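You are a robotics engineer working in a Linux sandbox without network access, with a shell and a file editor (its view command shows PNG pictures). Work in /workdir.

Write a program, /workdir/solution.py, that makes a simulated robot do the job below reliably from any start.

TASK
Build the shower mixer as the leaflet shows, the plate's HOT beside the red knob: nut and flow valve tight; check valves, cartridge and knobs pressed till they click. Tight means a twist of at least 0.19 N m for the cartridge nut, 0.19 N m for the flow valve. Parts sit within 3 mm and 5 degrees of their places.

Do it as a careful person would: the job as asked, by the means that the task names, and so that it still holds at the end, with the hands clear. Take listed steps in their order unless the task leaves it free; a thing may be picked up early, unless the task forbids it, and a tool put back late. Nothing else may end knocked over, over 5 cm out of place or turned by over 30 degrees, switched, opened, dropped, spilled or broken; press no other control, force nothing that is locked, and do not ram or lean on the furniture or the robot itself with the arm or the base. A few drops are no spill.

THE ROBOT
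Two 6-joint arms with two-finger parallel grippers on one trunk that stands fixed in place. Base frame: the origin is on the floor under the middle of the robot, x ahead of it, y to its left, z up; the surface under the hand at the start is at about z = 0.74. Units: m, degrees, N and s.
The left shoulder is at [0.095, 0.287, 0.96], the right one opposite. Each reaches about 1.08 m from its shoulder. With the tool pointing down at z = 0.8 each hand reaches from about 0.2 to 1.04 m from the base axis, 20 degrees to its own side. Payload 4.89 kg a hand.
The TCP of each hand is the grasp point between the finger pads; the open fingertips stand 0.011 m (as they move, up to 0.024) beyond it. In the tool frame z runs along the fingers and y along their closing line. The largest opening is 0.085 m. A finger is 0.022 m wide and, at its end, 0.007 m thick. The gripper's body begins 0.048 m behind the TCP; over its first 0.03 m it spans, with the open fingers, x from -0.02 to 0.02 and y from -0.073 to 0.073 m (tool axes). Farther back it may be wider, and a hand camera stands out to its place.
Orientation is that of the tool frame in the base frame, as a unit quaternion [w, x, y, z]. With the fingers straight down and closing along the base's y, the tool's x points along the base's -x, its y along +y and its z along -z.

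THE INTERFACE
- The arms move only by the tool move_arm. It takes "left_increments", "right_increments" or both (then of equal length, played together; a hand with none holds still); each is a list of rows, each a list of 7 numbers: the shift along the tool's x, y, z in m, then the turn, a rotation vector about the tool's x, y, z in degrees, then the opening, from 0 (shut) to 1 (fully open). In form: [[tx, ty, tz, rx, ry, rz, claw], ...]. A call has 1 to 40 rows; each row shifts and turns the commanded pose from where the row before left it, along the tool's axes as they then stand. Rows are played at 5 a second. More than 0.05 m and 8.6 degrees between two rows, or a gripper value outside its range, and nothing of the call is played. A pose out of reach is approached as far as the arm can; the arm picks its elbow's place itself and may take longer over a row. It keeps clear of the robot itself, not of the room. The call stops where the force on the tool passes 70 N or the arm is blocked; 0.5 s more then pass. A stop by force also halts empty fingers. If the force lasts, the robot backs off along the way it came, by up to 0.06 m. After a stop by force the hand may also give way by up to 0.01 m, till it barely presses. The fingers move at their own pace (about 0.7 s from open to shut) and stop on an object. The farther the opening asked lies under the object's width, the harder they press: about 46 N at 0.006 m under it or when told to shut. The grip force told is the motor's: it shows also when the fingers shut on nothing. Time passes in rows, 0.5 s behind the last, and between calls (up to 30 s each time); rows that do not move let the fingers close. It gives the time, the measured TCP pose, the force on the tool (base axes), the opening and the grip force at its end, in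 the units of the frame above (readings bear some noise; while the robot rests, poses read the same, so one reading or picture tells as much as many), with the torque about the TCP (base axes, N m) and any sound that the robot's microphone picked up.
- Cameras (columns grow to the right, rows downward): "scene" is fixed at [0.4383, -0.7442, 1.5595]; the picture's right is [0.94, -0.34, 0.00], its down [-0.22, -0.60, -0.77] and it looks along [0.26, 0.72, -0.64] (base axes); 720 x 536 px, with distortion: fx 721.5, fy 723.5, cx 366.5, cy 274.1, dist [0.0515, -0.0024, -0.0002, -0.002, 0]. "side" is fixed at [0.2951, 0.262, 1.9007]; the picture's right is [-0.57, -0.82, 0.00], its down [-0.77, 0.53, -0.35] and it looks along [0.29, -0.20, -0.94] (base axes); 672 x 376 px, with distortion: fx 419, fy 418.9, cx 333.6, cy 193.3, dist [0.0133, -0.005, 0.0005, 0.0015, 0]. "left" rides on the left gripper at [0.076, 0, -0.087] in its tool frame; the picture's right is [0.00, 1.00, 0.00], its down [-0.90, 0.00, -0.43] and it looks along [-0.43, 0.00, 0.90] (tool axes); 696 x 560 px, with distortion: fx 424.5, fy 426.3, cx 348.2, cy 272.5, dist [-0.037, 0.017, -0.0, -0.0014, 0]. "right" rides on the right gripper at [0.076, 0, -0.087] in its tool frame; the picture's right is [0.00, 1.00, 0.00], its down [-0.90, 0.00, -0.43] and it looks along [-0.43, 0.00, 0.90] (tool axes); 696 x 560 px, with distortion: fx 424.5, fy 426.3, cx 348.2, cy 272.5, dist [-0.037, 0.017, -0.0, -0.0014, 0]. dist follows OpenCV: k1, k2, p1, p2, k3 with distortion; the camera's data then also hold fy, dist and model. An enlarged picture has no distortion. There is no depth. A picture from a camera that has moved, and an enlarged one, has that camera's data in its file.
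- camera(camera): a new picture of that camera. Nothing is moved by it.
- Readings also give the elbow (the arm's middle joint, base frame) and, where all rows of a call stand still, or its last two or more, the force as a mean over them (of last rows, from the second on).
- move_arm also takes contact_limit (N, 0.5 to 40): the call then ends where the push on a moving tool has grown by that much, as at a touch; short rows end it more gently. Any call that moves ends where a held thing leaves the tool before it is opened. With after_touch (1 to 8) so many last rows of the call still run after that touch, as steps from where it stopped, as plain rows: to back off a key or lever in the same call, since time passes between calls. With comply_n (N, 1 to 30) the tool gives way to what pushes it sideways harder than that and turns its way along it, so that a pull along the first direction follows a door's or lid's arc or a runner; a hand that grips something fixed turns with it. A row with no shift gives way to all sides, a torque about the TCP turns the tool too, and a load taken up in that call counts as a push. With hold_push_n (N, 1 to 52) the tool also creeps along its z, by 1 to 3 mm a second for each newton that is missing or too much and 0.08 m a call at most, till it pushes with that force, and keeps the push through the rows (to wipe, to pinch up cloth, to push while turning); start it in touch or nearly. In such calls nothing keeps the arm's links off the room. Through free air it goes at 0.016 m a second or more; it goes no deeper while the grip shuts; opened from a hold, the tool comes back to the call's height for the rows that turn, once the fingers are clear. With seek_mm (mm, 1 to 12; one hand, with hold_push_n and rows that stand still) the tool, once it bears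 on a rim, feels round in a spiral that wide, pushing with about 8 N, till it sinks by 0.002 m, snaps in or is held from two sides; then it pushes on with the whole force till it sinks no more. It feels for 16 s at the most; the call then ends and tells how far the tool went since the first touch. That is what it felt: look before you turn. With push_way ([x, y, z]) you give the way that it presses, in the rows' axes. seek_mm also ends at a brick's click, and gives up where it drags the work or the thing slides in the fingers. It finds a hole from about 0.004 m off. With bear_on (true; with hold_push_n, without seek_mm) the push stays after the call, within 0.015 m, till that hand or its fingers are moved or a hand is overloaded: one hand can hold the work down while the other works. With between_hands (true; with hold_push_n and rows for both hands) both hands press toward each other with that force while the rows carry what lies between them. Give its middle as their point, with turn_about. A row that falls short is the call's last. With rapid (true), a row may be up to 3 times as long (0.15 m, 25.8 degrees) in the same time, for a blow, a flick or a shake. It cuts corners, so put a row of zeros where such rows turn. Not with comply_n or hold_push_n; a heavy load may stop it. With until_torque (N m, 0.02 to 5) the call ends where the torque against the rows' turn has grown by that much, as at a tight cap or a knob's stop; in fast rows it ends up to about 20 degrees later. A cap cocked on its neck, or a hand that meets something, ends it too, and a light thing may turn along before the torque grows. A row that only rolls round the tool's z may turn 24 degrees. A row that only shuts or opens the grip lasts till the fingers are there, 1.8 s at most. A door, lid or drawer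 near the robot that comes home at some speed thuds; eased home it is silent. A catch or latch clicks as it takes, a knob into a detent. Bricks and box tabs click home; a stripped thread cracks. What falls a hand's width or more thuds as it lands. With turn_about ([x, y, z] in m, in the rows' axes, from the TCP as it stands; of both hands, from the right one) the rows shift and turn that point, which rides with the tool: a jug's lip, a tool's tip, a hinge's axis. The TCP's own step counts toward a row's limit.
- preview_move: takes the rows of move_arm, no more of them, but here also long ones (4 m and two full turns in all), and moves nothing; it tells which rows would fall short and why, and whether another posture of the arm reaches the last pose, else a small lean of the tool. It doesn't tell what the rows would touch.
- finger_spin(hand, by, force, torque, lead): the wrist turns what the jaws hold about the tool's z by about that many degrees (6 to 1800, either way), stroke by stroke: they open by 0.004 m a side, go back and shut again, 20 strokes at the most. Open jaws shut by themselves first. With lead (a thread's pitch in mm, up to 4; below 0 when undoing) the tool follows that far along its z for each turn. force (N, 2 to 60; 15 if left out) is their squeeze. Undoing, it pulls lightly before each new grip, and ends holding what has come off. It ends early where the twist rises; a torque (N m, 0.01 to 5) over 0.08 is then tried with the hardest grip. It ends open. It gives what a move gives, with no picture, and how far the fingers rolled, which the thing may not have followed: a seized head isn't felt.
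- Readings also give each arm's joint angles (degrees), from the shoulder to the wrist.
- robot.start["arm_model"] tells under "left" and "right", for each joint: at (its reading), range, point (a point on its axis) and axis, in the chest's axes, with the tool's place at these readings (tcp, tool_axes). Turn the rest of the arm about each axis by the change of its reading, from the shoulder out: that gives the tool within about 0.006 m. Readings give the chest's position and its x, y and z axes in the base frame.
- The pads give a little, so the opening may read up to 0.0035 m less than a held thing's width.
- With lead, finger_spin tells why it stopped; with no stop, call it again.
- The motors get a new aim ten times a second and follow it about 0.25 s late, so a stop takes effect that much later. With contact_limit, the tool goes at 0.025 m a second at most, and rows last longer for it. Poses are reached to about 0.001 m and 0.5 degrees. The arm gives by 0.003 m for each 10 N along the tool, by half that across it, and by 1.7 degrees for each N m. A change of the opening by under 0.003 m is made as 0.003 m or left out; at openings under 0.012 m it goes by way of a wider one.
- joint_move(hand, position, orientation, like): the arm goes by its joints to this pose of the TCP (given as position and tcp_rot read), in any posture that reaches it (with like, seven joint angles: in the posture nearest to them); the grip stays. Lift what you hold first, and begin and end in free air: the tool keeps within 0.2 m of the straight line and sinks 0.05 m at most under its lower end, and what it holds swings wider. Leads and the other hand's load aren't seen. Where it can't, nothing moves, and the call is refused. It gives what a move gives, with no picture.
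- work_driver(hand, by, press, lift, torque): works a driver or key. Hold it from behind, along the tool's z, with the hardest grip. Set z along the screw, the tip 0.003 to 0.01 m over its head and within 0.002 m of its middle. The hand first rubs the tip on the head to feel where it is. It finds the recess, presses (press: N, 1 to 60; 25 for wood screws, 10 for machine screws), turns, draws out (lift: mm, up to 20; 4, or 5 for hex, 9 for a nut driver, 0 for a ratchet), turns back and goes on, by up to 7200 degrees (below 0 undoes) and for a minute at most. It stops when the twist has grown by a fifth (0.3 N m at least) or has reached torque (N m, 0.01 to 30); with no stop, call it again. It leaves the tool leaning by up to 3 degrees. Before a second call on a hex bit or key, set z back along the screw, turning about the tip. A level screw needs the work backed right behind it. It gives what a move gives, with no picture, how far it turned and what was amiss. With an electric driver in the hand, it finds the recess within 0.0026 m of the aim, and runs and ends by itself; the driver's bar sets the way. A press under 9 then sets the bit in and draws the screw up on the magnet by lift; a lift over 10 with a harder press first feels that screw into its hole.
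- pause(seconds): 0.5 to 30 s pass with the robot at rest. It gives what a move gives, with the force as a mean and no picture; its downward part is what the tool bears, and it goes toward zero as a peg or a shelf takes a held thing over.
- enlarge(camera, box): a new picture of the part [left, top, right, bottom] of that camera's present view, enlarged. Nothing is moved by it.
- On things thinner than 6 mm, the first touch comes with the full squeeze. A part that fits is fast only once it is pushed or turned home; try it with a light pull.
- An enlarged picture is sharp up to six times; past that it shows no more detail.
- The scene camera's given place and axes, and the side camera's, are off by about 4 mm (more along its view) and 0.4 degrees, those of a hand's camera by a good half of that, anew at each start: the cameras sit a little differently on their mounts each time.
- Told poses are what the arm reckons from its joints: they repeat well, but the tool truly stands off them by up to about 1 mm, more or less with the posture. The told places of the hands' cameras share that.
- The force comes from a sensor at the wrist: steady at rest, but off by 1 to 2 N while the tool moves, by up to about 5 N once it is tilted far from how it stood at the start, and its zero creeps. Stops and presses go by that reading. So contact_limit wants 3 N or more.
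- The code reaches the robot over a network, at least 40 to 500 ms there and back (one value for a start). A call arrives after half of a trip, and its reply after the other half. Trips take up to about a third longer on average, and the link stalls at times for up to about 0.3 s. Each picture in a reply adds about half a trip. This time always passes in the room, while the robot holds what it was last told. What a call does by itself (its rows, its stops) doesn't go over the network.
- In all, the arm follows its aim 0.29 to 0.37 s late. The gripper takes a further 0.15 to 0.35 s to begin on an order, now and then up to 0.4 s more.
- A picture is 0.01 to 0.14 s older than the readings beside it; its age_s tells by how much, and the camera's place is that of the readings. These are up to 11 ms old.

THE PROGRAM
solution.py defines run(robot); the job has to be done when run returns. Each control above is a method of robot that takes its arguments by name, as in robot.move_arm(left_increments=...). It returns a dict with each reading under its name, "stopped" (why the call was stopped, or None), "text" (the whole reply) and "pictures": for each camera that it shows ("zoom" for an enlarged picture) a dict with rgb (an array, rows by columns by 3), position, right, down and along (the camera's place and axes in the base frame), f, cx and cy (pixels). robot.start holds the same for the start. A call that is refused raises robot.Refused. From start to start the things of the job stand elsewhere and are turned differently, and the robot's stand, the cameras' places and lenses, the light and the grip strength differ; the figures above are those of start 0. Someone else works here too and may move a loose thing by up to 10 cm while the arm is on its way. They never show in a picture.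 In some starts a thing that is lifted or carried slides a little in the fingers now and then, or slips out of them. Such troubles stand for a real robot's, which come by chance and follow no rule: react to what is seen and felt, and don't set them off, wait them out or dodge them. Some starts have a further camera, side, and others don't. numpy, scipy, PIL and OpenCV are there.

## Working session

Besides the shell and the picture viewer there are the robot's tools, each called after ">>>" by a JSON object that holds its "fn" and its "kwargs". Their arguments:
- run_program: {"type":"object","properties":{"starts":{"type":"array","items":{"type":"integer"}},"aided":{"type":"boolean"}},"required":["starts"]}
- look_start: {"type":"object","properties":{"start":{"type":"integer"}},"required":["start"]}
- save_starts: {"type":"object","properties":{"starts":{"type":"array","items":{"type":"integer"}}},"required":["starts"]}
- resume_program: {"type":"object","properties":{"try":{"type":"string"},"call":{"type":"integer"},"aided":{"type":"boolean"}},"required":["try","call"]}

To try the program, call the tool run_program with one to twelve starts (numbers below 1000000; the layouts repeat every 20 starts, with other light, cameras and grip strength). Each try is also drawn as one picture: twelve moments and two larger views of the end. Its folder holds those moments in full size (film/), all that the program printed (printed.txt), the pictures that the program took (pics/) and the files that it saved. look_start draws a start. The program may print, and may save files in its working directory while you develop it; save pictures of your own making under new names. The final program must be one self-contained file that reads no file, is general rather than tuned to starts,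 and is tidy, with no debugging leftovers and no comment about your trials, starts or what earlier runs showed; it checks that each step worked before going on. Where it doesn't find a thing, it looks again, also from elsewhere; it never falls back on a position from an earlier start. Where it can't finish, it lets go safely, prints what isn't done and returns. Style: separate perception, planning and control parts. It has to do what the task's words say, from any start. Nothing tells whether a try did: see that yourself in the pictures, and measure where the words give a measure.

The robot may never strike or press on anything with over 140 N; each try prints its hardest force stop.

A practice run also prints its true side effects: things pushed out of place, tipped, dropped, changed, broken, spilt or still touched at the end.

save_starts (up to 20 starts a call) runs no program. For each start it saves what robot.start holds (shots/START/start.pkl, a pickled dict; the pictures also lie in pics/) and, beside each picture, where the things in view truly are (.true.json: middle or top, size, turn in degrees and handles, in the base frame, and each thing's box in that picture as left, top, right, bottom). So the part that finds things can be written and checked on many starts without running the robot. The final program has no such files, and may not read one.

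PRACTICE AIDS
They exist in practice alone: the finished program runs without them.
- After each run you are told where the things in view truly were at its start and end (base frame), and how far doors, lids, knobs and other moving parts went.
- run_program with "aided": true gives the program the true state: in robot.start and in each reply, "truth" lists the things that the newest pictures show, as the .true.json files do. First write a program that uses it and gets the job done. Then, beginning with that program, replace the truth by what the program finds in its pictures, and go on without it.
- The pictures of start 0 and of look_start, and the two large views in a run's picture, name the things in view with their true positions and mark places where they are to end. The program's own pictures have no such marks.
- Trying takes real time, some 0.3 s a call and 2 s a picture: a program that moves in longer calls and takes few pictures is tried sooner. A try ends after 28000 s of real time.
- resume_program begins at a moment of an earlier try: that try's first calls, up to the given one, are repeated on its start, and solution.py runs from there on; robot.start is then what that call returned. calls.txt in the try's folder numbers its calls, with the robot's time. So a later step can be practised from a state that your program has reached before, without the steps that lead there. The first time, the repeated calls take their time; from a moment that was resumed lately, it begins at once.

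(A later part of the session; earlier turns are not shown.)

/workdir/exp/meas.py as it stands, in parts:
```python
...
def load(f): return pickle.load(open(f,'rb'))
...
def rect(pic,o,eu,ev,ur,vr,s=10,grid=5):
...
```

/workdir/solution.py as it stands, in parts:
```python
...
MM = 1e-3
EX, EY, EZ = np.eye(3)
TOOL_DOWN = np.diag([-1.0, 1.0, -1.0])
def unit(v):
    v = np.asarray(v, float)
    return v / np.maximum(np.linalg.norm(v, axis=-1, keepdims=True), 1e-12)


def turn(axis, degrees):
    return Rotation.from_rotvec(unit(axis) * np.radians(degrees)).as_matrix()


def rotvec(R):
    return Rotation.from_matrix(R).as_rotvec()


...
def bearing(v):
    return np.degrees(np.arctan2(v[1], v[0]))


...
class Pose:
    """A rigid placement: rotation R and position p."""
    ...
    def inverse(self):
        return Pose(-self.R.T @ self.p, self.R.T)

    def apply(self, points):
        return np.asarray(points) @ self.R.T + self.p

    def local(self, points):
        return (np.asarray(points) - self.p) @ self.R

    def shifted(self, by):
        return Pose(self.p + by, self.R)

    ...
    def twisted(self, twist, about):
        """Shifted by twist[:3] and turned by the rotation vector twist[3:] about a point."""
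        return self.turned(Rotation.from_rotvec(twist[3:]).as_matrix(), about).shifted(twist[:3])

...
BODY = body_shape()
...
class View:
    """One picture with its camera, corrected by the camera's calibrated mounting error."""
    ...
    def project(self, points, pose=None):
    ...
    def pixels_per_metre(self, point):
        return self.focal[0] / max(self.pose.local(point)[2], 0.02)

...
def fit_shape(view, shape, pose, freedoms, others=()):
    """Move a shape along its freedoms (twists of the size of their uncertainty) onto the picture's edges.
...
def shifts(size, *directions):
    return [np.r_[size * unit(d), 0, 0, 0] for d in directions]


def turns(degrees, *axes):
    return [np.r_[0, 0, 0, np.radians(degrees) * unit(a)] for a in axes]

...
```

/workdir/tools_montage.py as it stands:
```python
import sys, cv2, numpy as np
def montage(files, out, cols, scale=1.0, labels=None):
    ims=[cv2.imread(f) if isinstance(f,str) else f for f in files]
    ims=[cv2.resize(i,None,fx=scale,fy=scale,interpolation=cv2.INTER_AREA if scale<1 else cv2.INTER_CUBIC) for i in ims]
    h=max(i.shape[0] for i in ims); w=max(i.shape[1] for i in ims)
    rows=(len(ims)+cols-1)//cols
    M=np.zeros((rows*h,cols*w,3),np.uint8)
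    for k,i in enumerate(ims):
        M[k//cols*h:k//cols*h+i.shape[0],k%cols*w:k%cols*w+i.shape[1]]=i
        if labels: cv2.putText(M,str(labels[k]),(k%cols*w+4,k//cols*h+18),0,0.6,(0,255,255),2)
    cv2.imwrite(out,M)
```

View /workdir/tmp/m1.png

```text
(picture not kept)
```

```bash
cd /workdir; cat > exp/base1.py <<'E'
import pickle, time
from scipy.optimize import least_squares
np.set_printoptions(precision=2,suppress=True,linewidth=200)
CAMERA_AT=np.array([0.076,0,-0.087]); CAMERA_WAY=unit([-0.43,0,0.9028])
def look_pose(target,dist,yaw,pitch):
    R=turn(EZ,yaw)@turn(EY,25.47-pitch)@TOOL_DOWN
    return Pose(np.array(target)-dist*(R@CAMERA_WAY)-R@CAMERA_AT,R)
def down(p,yaw=0,tilt=0): return Pose(p,turn(EZ,yaw)@turn(EY,-tilt)@TOOL_DOWN)
class XArm:
    def __init__(s,robot,side,shared):
        s.r=robot;s.side=side;s.sh=shared;s.claw=min(1,s.sh['last'][side+'_width']/0.085);s.fix=Pose()
        if s.sh['last'][side+'_finger_force']>5: s.claw=0.
    def get(s,k): return s.sh['last'][s.side+'_'+k]
    @property
    def pose(s):
        q=s.get('tcp_rot'); return Pose(s.get('position'),Rotation.from_quat(list(q[1:])+[q[0]]).as_matrix())
    def rows(s,wps,step=0.045,ang=8.):
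        a=s.pose;rows=[]
        for b in wps:
            rv=rotvec(a.R.T@b.R); n=max(1,int(np.ceil(max(np.linalg.norm(b.p-a.p)/step,np.degrees(np.linalg.norm(rv))/ang))))
            R=a.R;d=(b.p-a.p)/n
            for i in range(n):
                rows.append([float(v) for v in [*(R.T@d),*np.degrees(rv/n),s.claw]]); R=R@Rotation.from_rotvec(rv/n).as_matrix()
            a=b
        return rows
    def log(s,tag,r,t0,full=False):
        s.sh['last']=r
        extra=[l for l in r['text'].split('\n') if not l.startswith(('time','left_','right_','chest','left joints','right joints'))]
        print(f"{tag} {s.side} t={r['time']:.1f} real={time.time()-t0:.1f} p={np.array(s.get('position'))*1e3} F={s.get('wrist_force')} T={s.get('torque')} w={s.get('width')*1e3:.1f} g={s.get('finger_force')} stop={r['stopped']} {extra}")
        return r
    def play(s,rows,tag='play',**kw):
        for i in range(0,len(rows),40):
            t=time.time(); r=s.log(tag,s.r.move_arm(**{s.side+'_increments':rows[i:i+40]},**kw),t)
            if r['stopped']: break
        return r
    def go(s,*wps,step=0.045,ang=8.,tag='go',**kw): return s.play(s.rows(wps,step,ang),tag,**kw)
    def still(s,n,tag='still',**kw): return s.play([[0,0,0,0,0,0,float(s.claw)]]*n,tag,**kw)
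    def grip(s,w): s.claw=float(np.clip(w/0.085,0,1)); return s.still(1,'grip')
    def call(s,name,**kw): t=time.time(); return s.log(name,getattr(s.r,name)(**kw),t)
    def shot(s,name=None,target=None,size=None,box=None):
        if target is not None:
            T=s.pose; st=s.sh['cam'][s.side]
            v=View(st); cam=T@s.sh['mount'][s.side]@s.fix; uv=v.project(np.array(target),cam)
            w=max(58,size/2*v.focal[0]/cam.local(np.array(target))[2]/.805); w=min(w,340);h=w*.805
            cx=np.clip(uv[0],w,696-w);cy=np.clip(uv[1],h,560-h); box=[int(cx-w),int(cy-h),int(cx+w),int(cy+h)]
        r=s.r.enlarge(camera=s.side,box=box) if box else s.r.camera(camera=s.side)
        pic=r['pictures']['zoom' if box else s.side]
        if name:
            pic['tool']=(s.pose.p,s.pose.R);pic['width']=s.get('width');pic['fix']=(s.fix.p,s.fix.R)
            pickle.dump(pic,open(name+'.pkl','wb')); cv2.imwrite(name+'.png',pic['rgb'][:,:,::-1])
        return View(pic,s.fix)
    def calibrate(s,guess,plan):
        views=[];fits=[];yaw0=bearing(guess.R[:,0])
        for k,(yaw,pitch,d) in enumerate(plan):
            s.go(look_pose(guess.apply(BODY.middle),d,yaw0+yaw,pitch)); s.still(1)
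            v=s.shot(f'cal_{s.side}{k}',guess.apply(BODY.middle),0.19)
            p,q=fit_shape(v,BODY,guess,shifts(.004,EX,EY,EZ)+turns(2,EZ)+turns(.5,EX,EY)); print('   fit',p.p*1e3,q); views.append(v);fits.append(p)
        K=np.array([[0,48,70],[0,-48,70],[17,0,50],[-17,0,50],[49,95,18],[-49,95,18],[49,-95,18],[-49,-95,18]])*MM
        def res(x):
            fix=Pose().twisted(x[:6],np.zeros(3)); b=Pose(x[6:9],turn(EZ,x[9]))
            return np.concatenate([(v.project(b.apply(K),v.told@fix)-v.project(p.apply(K))).ravel()/v.pixels_per_metre(b.p)/MM for v,p in zip(views,fits)]+[x[:3]/.01,x[3:6]/.02])
        r=least_squares(res,np.r_[np.zeros(6),guess.p,yaw0],x_scale='jac');x=r.x
        print('CAL',s.side,x[:3]*1e3,np.degrees(x[3:6]),x[6:9]*1e3,x[9],r.fun.std())
        s.fix=Pose().twisted(x[:6],np.zeros(3)); s.body=Pose(x[6:9],turn(EZ,x[9]))
def arms(robot):
    sh={'last':robot.start}; A={h:XArm(robot,h,sh) for h in('left','right')}
    sh['cam']={h:(robot.start['pictures'][h] if h in robot.start.get('pictures',{}) else robot.camera(camera=h)['pictures'][h]) for h in A}
    sh['mount']={h:A[h].pose.inverse()@View(sh['cam'][h]).told for h in A}
    return A['left'],A['right']
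E
cat > exp/e3.py <<'E'
def run(robot):
    L,R=arms(robot)
    guess=Pose([.696,.1226,.7406],turn(EZ,7.5))
    L.go(down([0.40,0.62,1.08]))
    R.calibrate(guess,[(0,0,.27),(0,55,.27),(80,25,.27),(-70,25,.27)])
    # accuracy
    T=down([0.55,-0.2,0.83]); R.go(T.shifted(.15*EZ),T); R.call('pause',seconds=.5); R.call('pause',seconds=1)
    for k in range(2): R.go(T)
    for d in (.0002,.0002,.0005,-.001): R.play([[d,0,0,0,0,0,1]],'nudge')
    for w in (.085,.056,.03,.014,0):
        R.go(down([.55,-.2,.775])); R.grip(w); R.go(down([.55,-.2,.745]),step=.002,contact_limit=4,tag='touch'); R.call('pause',seconds=.5)
        R.still(1)
    R.go(down([.55,-.2,.80])); R.grip(.024)
    for tilt in (50,-35):
        R.go(down([.55,-.2,.83],0,tilt)); R.go(down([.55,-.2,.775],0,tilt)); R.go(down([.55,-.2,.745],0,tilt),step=.002,contact_limit=4,tag='touch'); R.call('pause',seconds=.5)
        R.go(down([.55,-.2,.83],0,tilt))
    R.grip(.085)
    for name,t,size,views in [('blue',[0.651,-0.146,0.747],.04,[(34,0),(34,50),(-56,45)]),('flow',[0.642,-0.044,0.759],.085,[(40,0),(40,45),(-50,40),(110,30)]),('cart',[0.496,0.061,0.753],.09,[(88,0),(88,50),(0,40)]),('plate',[0.829,-0.212,0.747],.2,[(-42,0),(-42,50),(30,40)]),('bknob',[0.767,-0.024,0.757],.06,[(0,0),(0,55)])]:
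        for k,(yaw,pitch) in enumerate(views):
            R.go(look_pose(t,.28 if name=='plate' else .23,yaw,pitch)); R.still(1); R.shot(f'{name}{k}',t,size)
    R.go(down([0.45,-0.35,1.08]))
    L.calibrate(guess,[(0,0,.27),(0,55,.27),(70,25,.27),(-80,25,.27)])
    for name,t,size,views in [('nut',[0.408,0.338,0.751],.06,[(0,0),(-20,35),(-20,62)]),('sleeve',[0.657,0.442,0.769],.09,[(0,0),(0,35),(0,65)]),('rknob',[0.762,0.339,0.757],.06,[(-20,0),(-20,35),(-20,62)])]:
        for k,(yaw,pitch) in enumerate(views):
            L.go(look_pose(t,.25,yaw,pitch)); L.still(1); L.shot(f'{name}{k}',t,size)
    L.go(down([0.55,0.22,1.0]))
    R.go(look_pose([0.55,0.22,1.05],.42,90,88)); R.still(1); R.shot('hand0')
    L.go(down([0.55,0.22,1.0],-90)); R.shot('hand1'); L.grip(.045); R.shot('hand2'); L.grip(.014); R.shot('hand3'); L.shot('own14')
E
cat src/a_*.py src/b_*.py src/c_*.py exp/base1.py exp/e3.py > solution.py
```

```text
(no output)
```

>>> {"fn": "run_program", "kwargs": {"starts": [0]}}

```text
start 0: the program ran to its end; ended at 231 s after 156 calls; force stops 0; side effects: none; picture: runs/004_start0/film.png
truly, at the start (base frame, m): trim sleeve middle [0.782, 0.252, 0.769], turned -114.0 degrees; trim sleeve middle [0.657, 0.442, 0.769], turned -180.0 degrees; cover plate middle [0.829, -0.212, 0.747], turned -132.0 degrees; red check valve middle [0.591, 0.142, 0.747], turned -107.0 degrees; blue check valve middle [0.651, -0.146, 0.747], turned -56.0 degrees; thermostat cartridge middle [0.496, 0.061, 0.753], turned 178.0 degrees; cartridge nut middle [0.408, 0.338, 0.751], turned 2.0 degrees; flow valve middle [0.642, -0.044, 0.759], turned -140.0 degrees; temperature knob middle [0.762, 0.339, 0.757], turned 78.0 degrees; flow knob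 middle [0.767, -0.024, 0.757], turned 172.0 degrees
truly, at the end (base frame, m): trim sleeve middle [0.782, 0.252, 0.769], turned -114.0 degrees; trim sleeve middle [0.657, 0.442, 0.769], turned -180.0 degrees; cover plate middle [0.829, -0.212, 0.747], turned -132.0 degrees; red check valve middle [0.591, 0.142, 0.747], turned -107.0 degrees; blue check valve middle [0.651, -0.146, 0.747], turned -56.0 degrees; thermostat cartridge middle [0.496, 0.061, 0.753], turned 178.0 degrees; cartridge nut middle [0.408, 0.338, 0.751], turned 2.0 degrees; flow valve middle [0.642, -0.044, 0.759], turned -140.0 degrees; temperature knob middle [0.762, 0.339, 0.757], turned 78.0 degrees; flow knob middle [0.767, -0.024, 0.757], turned 172.0 degrees; leaflet middle [0.96, 0.146, 0.873], turned -82.0 degrees
] w=85.3 g=0.0 stop=None []
go left t=192.9 real=1.3 p=[346.3 360.6 874.2] F=[-0.8, -0.5, 0.9] T=[0.05, -0.08, 0.07] w=85.3 g=0.0 stop=None ["left hand out of reach, approached as far as the arm can: row 2 (row 2: the arm would meet the robot's body; short by 0.017 m and 7.0 degrees)"]
still left t=194.0 real=0.9 p=[346.2 360.5 874.2] F=[-0.5, -0.3, 0.8] T=[0.02, -0.06, 0.06] w=85.3 g=0.0 stop=None []
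go left t=196.8 real=2.4 p=[688.1 442.1 908.5] F=[1.1, 0.2, -0.5] T=[0.0, 0.15, -0.07] w=85.3 g=0.1 stop=None []
still left t=197.9 real=1.6 p=[687.8 442.2 908.3] F=[1.0, 0.7, -0.7] T=[-0.06, 0.18, -0.04] w=85.3 g=0.0 stop=None []
go left t=200.1 real=1.8 p=[603.4 443.3 900.3] F=[-0.3, -0.2, 0.5] T=[0.04, -0.04, 0.05] w=85.3 g=0.1 stop=None []
still left t=201.2 real=1.0 p=[603.8 443.1 900.3] F=[-0.5, -0.3, 0.7] T=[0.04, -0.08, 0.05] w=85.3 g=0.1 stop=None []
go left t=203.3 real=1.6 p=[543.8 441.6 856.5] F=[-2.0, -0.6, 1.6] T=[0.01, -0.1, 0.13] w=85.3 g=0.0 stop=None []
still left t=204.3 real=1.0 p=[544.1 441.7 856.3] F=[-2.5, -0.3, 1.5] T=[-0.03, -0.16, 0.12] w=85.3 g=0.1 stop=None []
go left t=207.5 real=2.7 p=[790.8 327.9 895.4] F=[1.0, 1.5, -0.1] T=[-0.15, 0.16, 0.02] w=85.3 g=0.1 stop=None []
still left t=208.6 real=1.4 p=[790.7 328.2 895.5] F=[1.2, 0.8, -0.3] T=[-0.05, 0.2, 0.0] w=85.3 g=0.1 stop=None []
go left t=210.8 real=1.8 p=[711.5 357.8 889.2] F=[-0.4, -0.8, 0.6] T=[0.12, -0.03, 0.03] w=85.3 g=0.0 stop=None []
still left t=211.9 real=1.0 p=[711.9 357.5 889.1] F=[0.0, -0.7, 0.7] T=[0.11, 0.01, 0.02] w=85.3 g=0.0 stop=None []
go left t=214.0 real=1.7 p=[660.6 376.  849.6] F=[-1.9, -0.7, 1.6] T=[0.09, -0.09, 0.17] w=85.3 g=0.1 stop=None []
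still left t=215.1 real=1.0 p=[660.6 376.1 849.4] F=[-2.1, -0.8, 1.3] T=[0.1, -0.12, 0.19] w=85.3 g=0.1 stop=None []
go left t=217.5 real=2.2 p=[549.9 219.8 999.8] F=[0.2, 0.2, 0.3] T=[-0.05, 0.03, 0.0] w=85.3 g=0.1 stop=None []
go right t=221.2 real=3.5 p=[ 551.3  -88.1 1091.4] F=[0.0, 3.3, -1.7] T=[0.06, -0.02, 0.01] w=85.3 g=0.0 stop=None []
still right t=222.3 real=1.5 p=[ 551.2  -88.4 1091.3] F=[-0.6, 3.6, -1.7] T=[0.04, -0.05, -0.05] w=85.3 g=0.1 stop=None []
go left t=226.0 real=3.0 p=[ 550.6  219.6 1000.1] F=[-0.1, -0.2, 0.2] T=[0.01, 0.02, 0.0] w=85.3 g=0.0 stop=None []
grip left t=228.0 real=2.0 p=[ 550.6  219.6 1000.1] F=[-0.2, 0.2, 0.3] T=[-0.03, 0.01, -0.01] w=45.2 g=0.0 stop=None []
grip left t=230.1 real=1.7 p=[ 550.6  219.6 1000.1] F=[0.0, -0.2, 0.2] T=[0.02, 0.03, 0.0] w=14.3 g=0.0 stop=None []
```

```bash
cd /workdir/runs/004_start0; sed -n 1,62p printed.txt | cut -c1-220 | sed 's/T=\[[^]]*\] //'; grep -E "CAL|fit|reach" printed.txt | cut -c1-250; python3 -c "
import sys; sys.path.insert(0,'/workdir/exp')
from meas import *
ims=[rect(load('hand0.pkl'),[0.5499,0.2198,0.9998],[-1,0,0],[0,0,1],(-130,130),(-40,260),3,10)]+[rect(load(f'hand{i}.pkl'),[0.5506,0.2196,1.0001],[-1,0,0],[0,0,1],(-100,100),(-40,260),3,10) for i in (1,3)]
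cv2.imwrite('/workdir/tmp/m1.png',np.hstack(ims))
"
```

```text
go left t=2.2 real=2.6 p=[ 399.   619.7 1079.5] F=[-0.1, -0.4, 0.1] w=85.3 g=0.0 stop=None []
go right t=4.6 real=2.5 p=[690.1  76.8 974.5] F=[-0.4, 0.3, 1.0] w=85.3 g=0.0 stop=None ['right hand out of reach, approached as far as the arm can: row 7 (row 7: joint 3 at its end (1 is at the sh
still right t=5.7 real=1.2 p=[690.1  76.5 974.8] F=[-0.7, 0.6, 1.0] w=85.3 g=0.0 stop=None []
   fit [697.69 120.03 743.59] 0.8343201606316225
go right t=8.7 real=3.8 p=[584.9 107.6 902.4] F=[0.4, 0.8, -1.6] w=85.3 g=0.0 stop=None []
still right t=9.7 real=1.0 p=[585.2 107.8 901.9] F=[0.6, 0.6, -1.4] w=85.3 g=0.0 stop=None []
   fit [695.19 119.67 743.21] 0.8400927676558663
go right t=13.4 real=3.1 p=[693.8  83.9 943.8] F=[0.9, -0.6, 0.0] w=85.3 g=0.2 stop=None []
still right t=14.5 real=1.8 p=[693.9  84.1 943.7] F=[0.0, -0.5, 0.0] w=85.3 g=0.1 stop=None []
   fit [699.06 122.43 743.74] 0.8438605010312393
go right t=19.7 real=5.3 p=[677.8 157.4 942.4] F=[0.6, -0.4, 0.5] w=85.3 g=0.0 stop=None []
still right t=20.8 real=1.4 p=[677.9 156.9 942.4] F=[0.2, -0.5, 0.4] w=85.3 g=0.1 stop=None []
   fit [693.45 120.94 743.34] 0.8530414417677332
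CAL right [ 3.73 -0.45  2.66] [ 0.17 -0.16 -0.08] [696.05 122.56 740.7 ] 7.685008529853174 0.14365266762014242
go right t=25.1 real=5.8 p=[ 549.2 -199.3  831. ] F=[0.0, 0.3, 0.4] w=85.3 g=0.0 stop=None []
pause right t=26.3 real=2.4 p=[ 549.1 -199.2  830.4] F=[0.0, 0.2, 0.5] w=85.3 g=0.0 stop=None []
pause right t=28.0 real=1.6 p=[ 549.1 -199.2  830.4] F=[0.0, 0.1, 0.6] w=85.3 g=0.1 stop=None []
go right t=29.1 real=0.9 p=[ 550.2 -199.5  830.2] F=[-0.3, 0.1, 0.4] w=85.3 g=0.0 stop=None []
go right t=30.2 real=1.0 p=[ 549.5 -200.3  830.3] F=[-0.1, 0.2, 0.5] w=85.3 g=0.1 stop=None []
nudge right t=31.2 real=1.3 p=[ 549.7 -200.4  830.4] F=[-0.4, -0.1, 0.9] w=85.3 g=0.1 stop=None []
nudge right t=32.3 real=0.9 p=[ 549.7 -200.4  830.4] F=[0.0, 0.0, 0.6] w=85.3 g=0.0 stop=None []
nudge right t=33.4 real=1.0 p=[ 548.6 -200.9  830.3] F=[0.1, -0.3, 0.6] w=85.3 g=0.1 stop=None []
nudge right t=34.5 real=1.0 p=[ 549.5 -201.1  830.3] F=[0.7, 0.0, 1.1] w=85.3 g=0.1 stop=None []
go right t=35.8 real=1.3 p=[ 550.3 -200.   774.3] F=[0.0, -0.2, 1.5] w=85.3 g=0.0 stop=None []
grip right t=36.9 real=2.2 p=[ 550.2 -199.9  774.3] F=[0.0, -0.1, 1.5] w=85.3 g=0.1 stop=None []
touch right t=40.6 real=5.8 p=[ 550.2 -200.1  751.2] F=[0.0, 0.0, 1.4] w=85.3 g=0.3 stop=stopped in row 15 (right hand): the force on the tool changed by as much as was asked; the commanded pose now
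pause right t=41.8 real=2.0 p=[ 550.2 -200.1  751.2] F=[0.0, 0.1, 0.6] w=85.3 g=0.2 stop=None []
still right t=42.9 real=1.8 p=[ 550.2 -200.1  751.2] F=[0.1, 0.2, 0.7] w=85.3 g=0.3 stop=None []
go right t=44.0 real=1.0 p=[ 550.1 -200.   774.5] F=[-0.1, 0.4, 0.0] w=85.3 g=0.1 stop=None []
grip right t=45.6 real=1.5 p=[ 550.2 -200.   774.6] F=[0.0, -0.2, -0.2] w=56.4 g=0.1 stop=None []
touch right t=48.3 real=3.1 p=[ 550.2 -200.2  759.9] F=[0.0, 0.0, 1.5] w=56.4 g=0.2 stop=stopped in row 10 (right hand): the force on the tool changed by as much as was asked; the commanded pose now 
pause right t=49.6 real=1.5 p=[ 550.1 -200.2  760. ] F=[-0.6, 0.1, 0.8] w=56.4 g=0.1 stop=None []
still right t=50.6 real=1.1 p=[ 550.2 -200.2  760. ] F=[-0.3, -0.1, 1.3] w=56.4 g=0.0 stop=None []
go right t=51.7 real=1.8 p=[ 550.3 -199.9  774.9] F=[0.1, -0.3, 0.5] w=56.4 g=0.1 stop=None []
grip right t=53.4 real=2.9 p=[ 550.4 -199.9  775. ] F=[-0.1, -0.4, 0.4] w=30.3 g=0.0 stop=None []
touch right t=55.8 real=2.8 p=[ 549.7 -200.1  763.6] F=[0.3, 0.0, 1.9] w=30.3 g=0.0 stop=stopped in row 8 (right hand): the force on the tool changed by as much as was asked; the commanded pose now 
pause right t=57.0 real=1.1 p=[ 549.7 -200.1  763.6] F=[0.1, 0.1, 1.3] w=30.3 g=0.1 stop=None []
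still right t=58.1 real=1.0 p=[ 549.7 -200.1  763.6] F=[0.0, 0.2, 1.3] w=30.3 g=0.1 stop=None []
go right t=59.1 real=1.3 p=[ 550.3 -200.3  775.1] F=[0.0, -0.5, -0.3] w=30.3 g=0.0 stop=None []
grip right t=60.6 real=2.3 p=[ 550.4 -200.2  775.2] F=[0.2, -0.6, 0.0] w=14.3 g=0.1 stop=None []
touch right t=62.9 real=3.2 p=[ 550.7 -199.6  764.7] F=[0.1, -0.8, 1.6] w=14.3 g=0.1 stop=stopped in row 8 (right hand): the force on the tool changed by as much as was asked; the commanded pose now 
pause right t=64.1 real=1.6 p=[ 550.7 -199.6  764.7] F=[-0.5, -0.7, 1.0] w=14.3 g=0.0 stop=None []
still right t=65.2 real=1.0 p=[ 550.7 -199.6  764.7] F=[-0.3, -0.5, 1.3] w=14.3 g=0.0 stop=None []
go right t=66.3 real=1.9 p=[ 549.2 -200.1  774.6] F=[0.0, 0.6, 0.3] w=14.3 g=0.0 stop=None []
grip right t=67.8 real=2.6 p=[ 549.3 -200.2  774.8] F=[0.2, 0.5, 0.1] w=0.0 g=34.5 stop=None []
touch right t=70.0 real=3.4 p=[ 549.4 -200.1  764.2] F=[-0.1, -0.2, 2.2] w=0.0 g=34.1 stop=stopped in row 8 (right hand): the force on the tool changed by as much as was asked; the commanded pose no
pause right t=71.3 real=1.3 p=[ 549.4 -200.1  764.2] F=[-0.4, -0.3, 1.3] w=0.0 g=34.5 stop=None []
still right t=72.3 real=2.4 p=[ 549.4 -200.1  764.2] F=[-0.4, -0.2, 1.4] w=0.0 g=33.9 stop=None []
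go right t=73.4 real=1.7 p=[ 550.  -200.1  800.2] F=[-0.1, 0.6, 0.5] w=0.0 g=34.0 stop=None []
grip right t=75.1 real=2.1 p=[ 550.1 -200.2  800.2] F=[0.1, 0.0, 0.4] w=24.1 g=0.1 stop=None []
go right t=77.4 real=2.0 p=[ 550.1 -199.9  830. ] F=[-0.1, 3.2, -2.7] w=24.1 g=0.0 stop=None []
go right t=78.7 real=1.5 p=[ 550.3 -199.6  774.9] F=[-0.5, 3.8, -2.5] w=24.1 g=0.1 stop=None []
touch right t=81.0 real=2.2 p=[ 550.3 -200.   764.2] F=[-0.5, 3.3, -0.8] w=24.1 g=0.1 stop=stopped in row 8 (right hand): the force on the tool changed by as much as was asked; the commanded pose 
pause right t=82.2 real=1.2 p=[ 550.3 -200.   764.2] F=[-0.8, 3.4, -1.4] w=24.1 g=0.0 stop=None []
go right t=83.5 real=1.4 p=[ 549.2 -200.1  829.8] F=[0.0, 3.4, -3.8] w=24.1 g=0.0 stop=None []
go right t=86.6 real=3.3 p=[ 550.7 -199.4  830.4] F=[-0.9, 1.8, 1.0] w=24.1 g=0.1 stop=None []
go right t=87.9 real=1.5 p=[ 550.2 -200.5  774.7] F=[-1.0, 1.2, 1.8] w=24.1 g=0.0 stop=None []
touch right t=89.9 real=1.9 p=[ 549.9 -200.6  766.1] F=[-1.2, 2.6, 2.7] w=24.1 g=0.1 stop=stopped in row 7 (right hand): the force on the tool changed by as much as was asked; the commanded pose no
pause right t=91.2 real=2.3 p=[ 549.9 -200.5  766.1] F=[-1.5, 2.2, 2.1] w=24.1 g=0.0 stop=None []
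go right t=92.5 real=2.2 p=[ 550.4 -200.1  830.5] F=[-1.3, 1.8, 1.1] w=24.1 g=0.0 stop=None []
grip right t=94.3 real=1.8 p=[ 550.4 -199.7  830.3] F=[-1.6, 1.7, 1.2] w=85.3 g=0.0 stop=None []
go right t=96.2 real=1.6 p=[ 675.7 -127.8  865.3] F=[-0.8, 0.7, 1.0] w=85.3 g=0.1 stop=None []
go right t=4.6 real=2.5 p=[690.1  76.8 974.5] F=[-0.4, 0.3, 1.0] T=[-0.04, -0.12, 0.03] w=85.3 g=0.0 stop=None ['right hand out of reach, approached as far as the arm can: row 7 (row 7: joint 3 at its end (1 is at the shoulder); short by 0.026 m and 
   fit [697.69 120.03 743.59] 0.8343201606316225
   fit [695.19 119.67 743.21] 0.8400927676558663
   fit [699.06 122.43 743.74] 0.8438605010312393
   fit [693.45 120.94 743.34] 0.8530414417677332
CAL right [ 3.73 -0.45  2.66] [ 0.17 -0.16 -0.08] [696.05 122.56 740.7 ] 7.685008529853174 0.14365266762014242
go right t=153.4 real=4.8 p=[793.  -49.2 876.8] F=[-0.4, 0.6, 2.2] T=[-0.06, -0.15, 0.03] w=85.3 g=0.0 stop=None ['right hand out of reach, approached as far as the arm can: row 7 (row 7: joint 3 at its end (1 is at the shoulder); short by 0.026 m an
   fit [697.69 127.07 738.3 ] 0.8306263628826566
   fit [697.88 127.78 741.26] 0.8188258056028732
   fit [691.77 127.02 739.67] 0.8299685157496199
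   fit [700.57 121.16 739.22] 0.8124010748036344
CAL left [-3.87 -1.57 -1.74] [ 0.21 -0.06 -0.37] [695.4  122.86 740.02] 8.0137476871714 0.2073395594619741
go left t=192.9 real=1.3 p=[346.3 360.6 874.2] F=[-0.8, -0.5, 0.9] T=[0.05, -0.08, 0.07] w=85.3 g=0.0 stop=None ["left hand out of reach, approached as far as the arm can: row 2 (row 2: the arm would meet the robot's body; short by 0.017 m and 7.0 de
```

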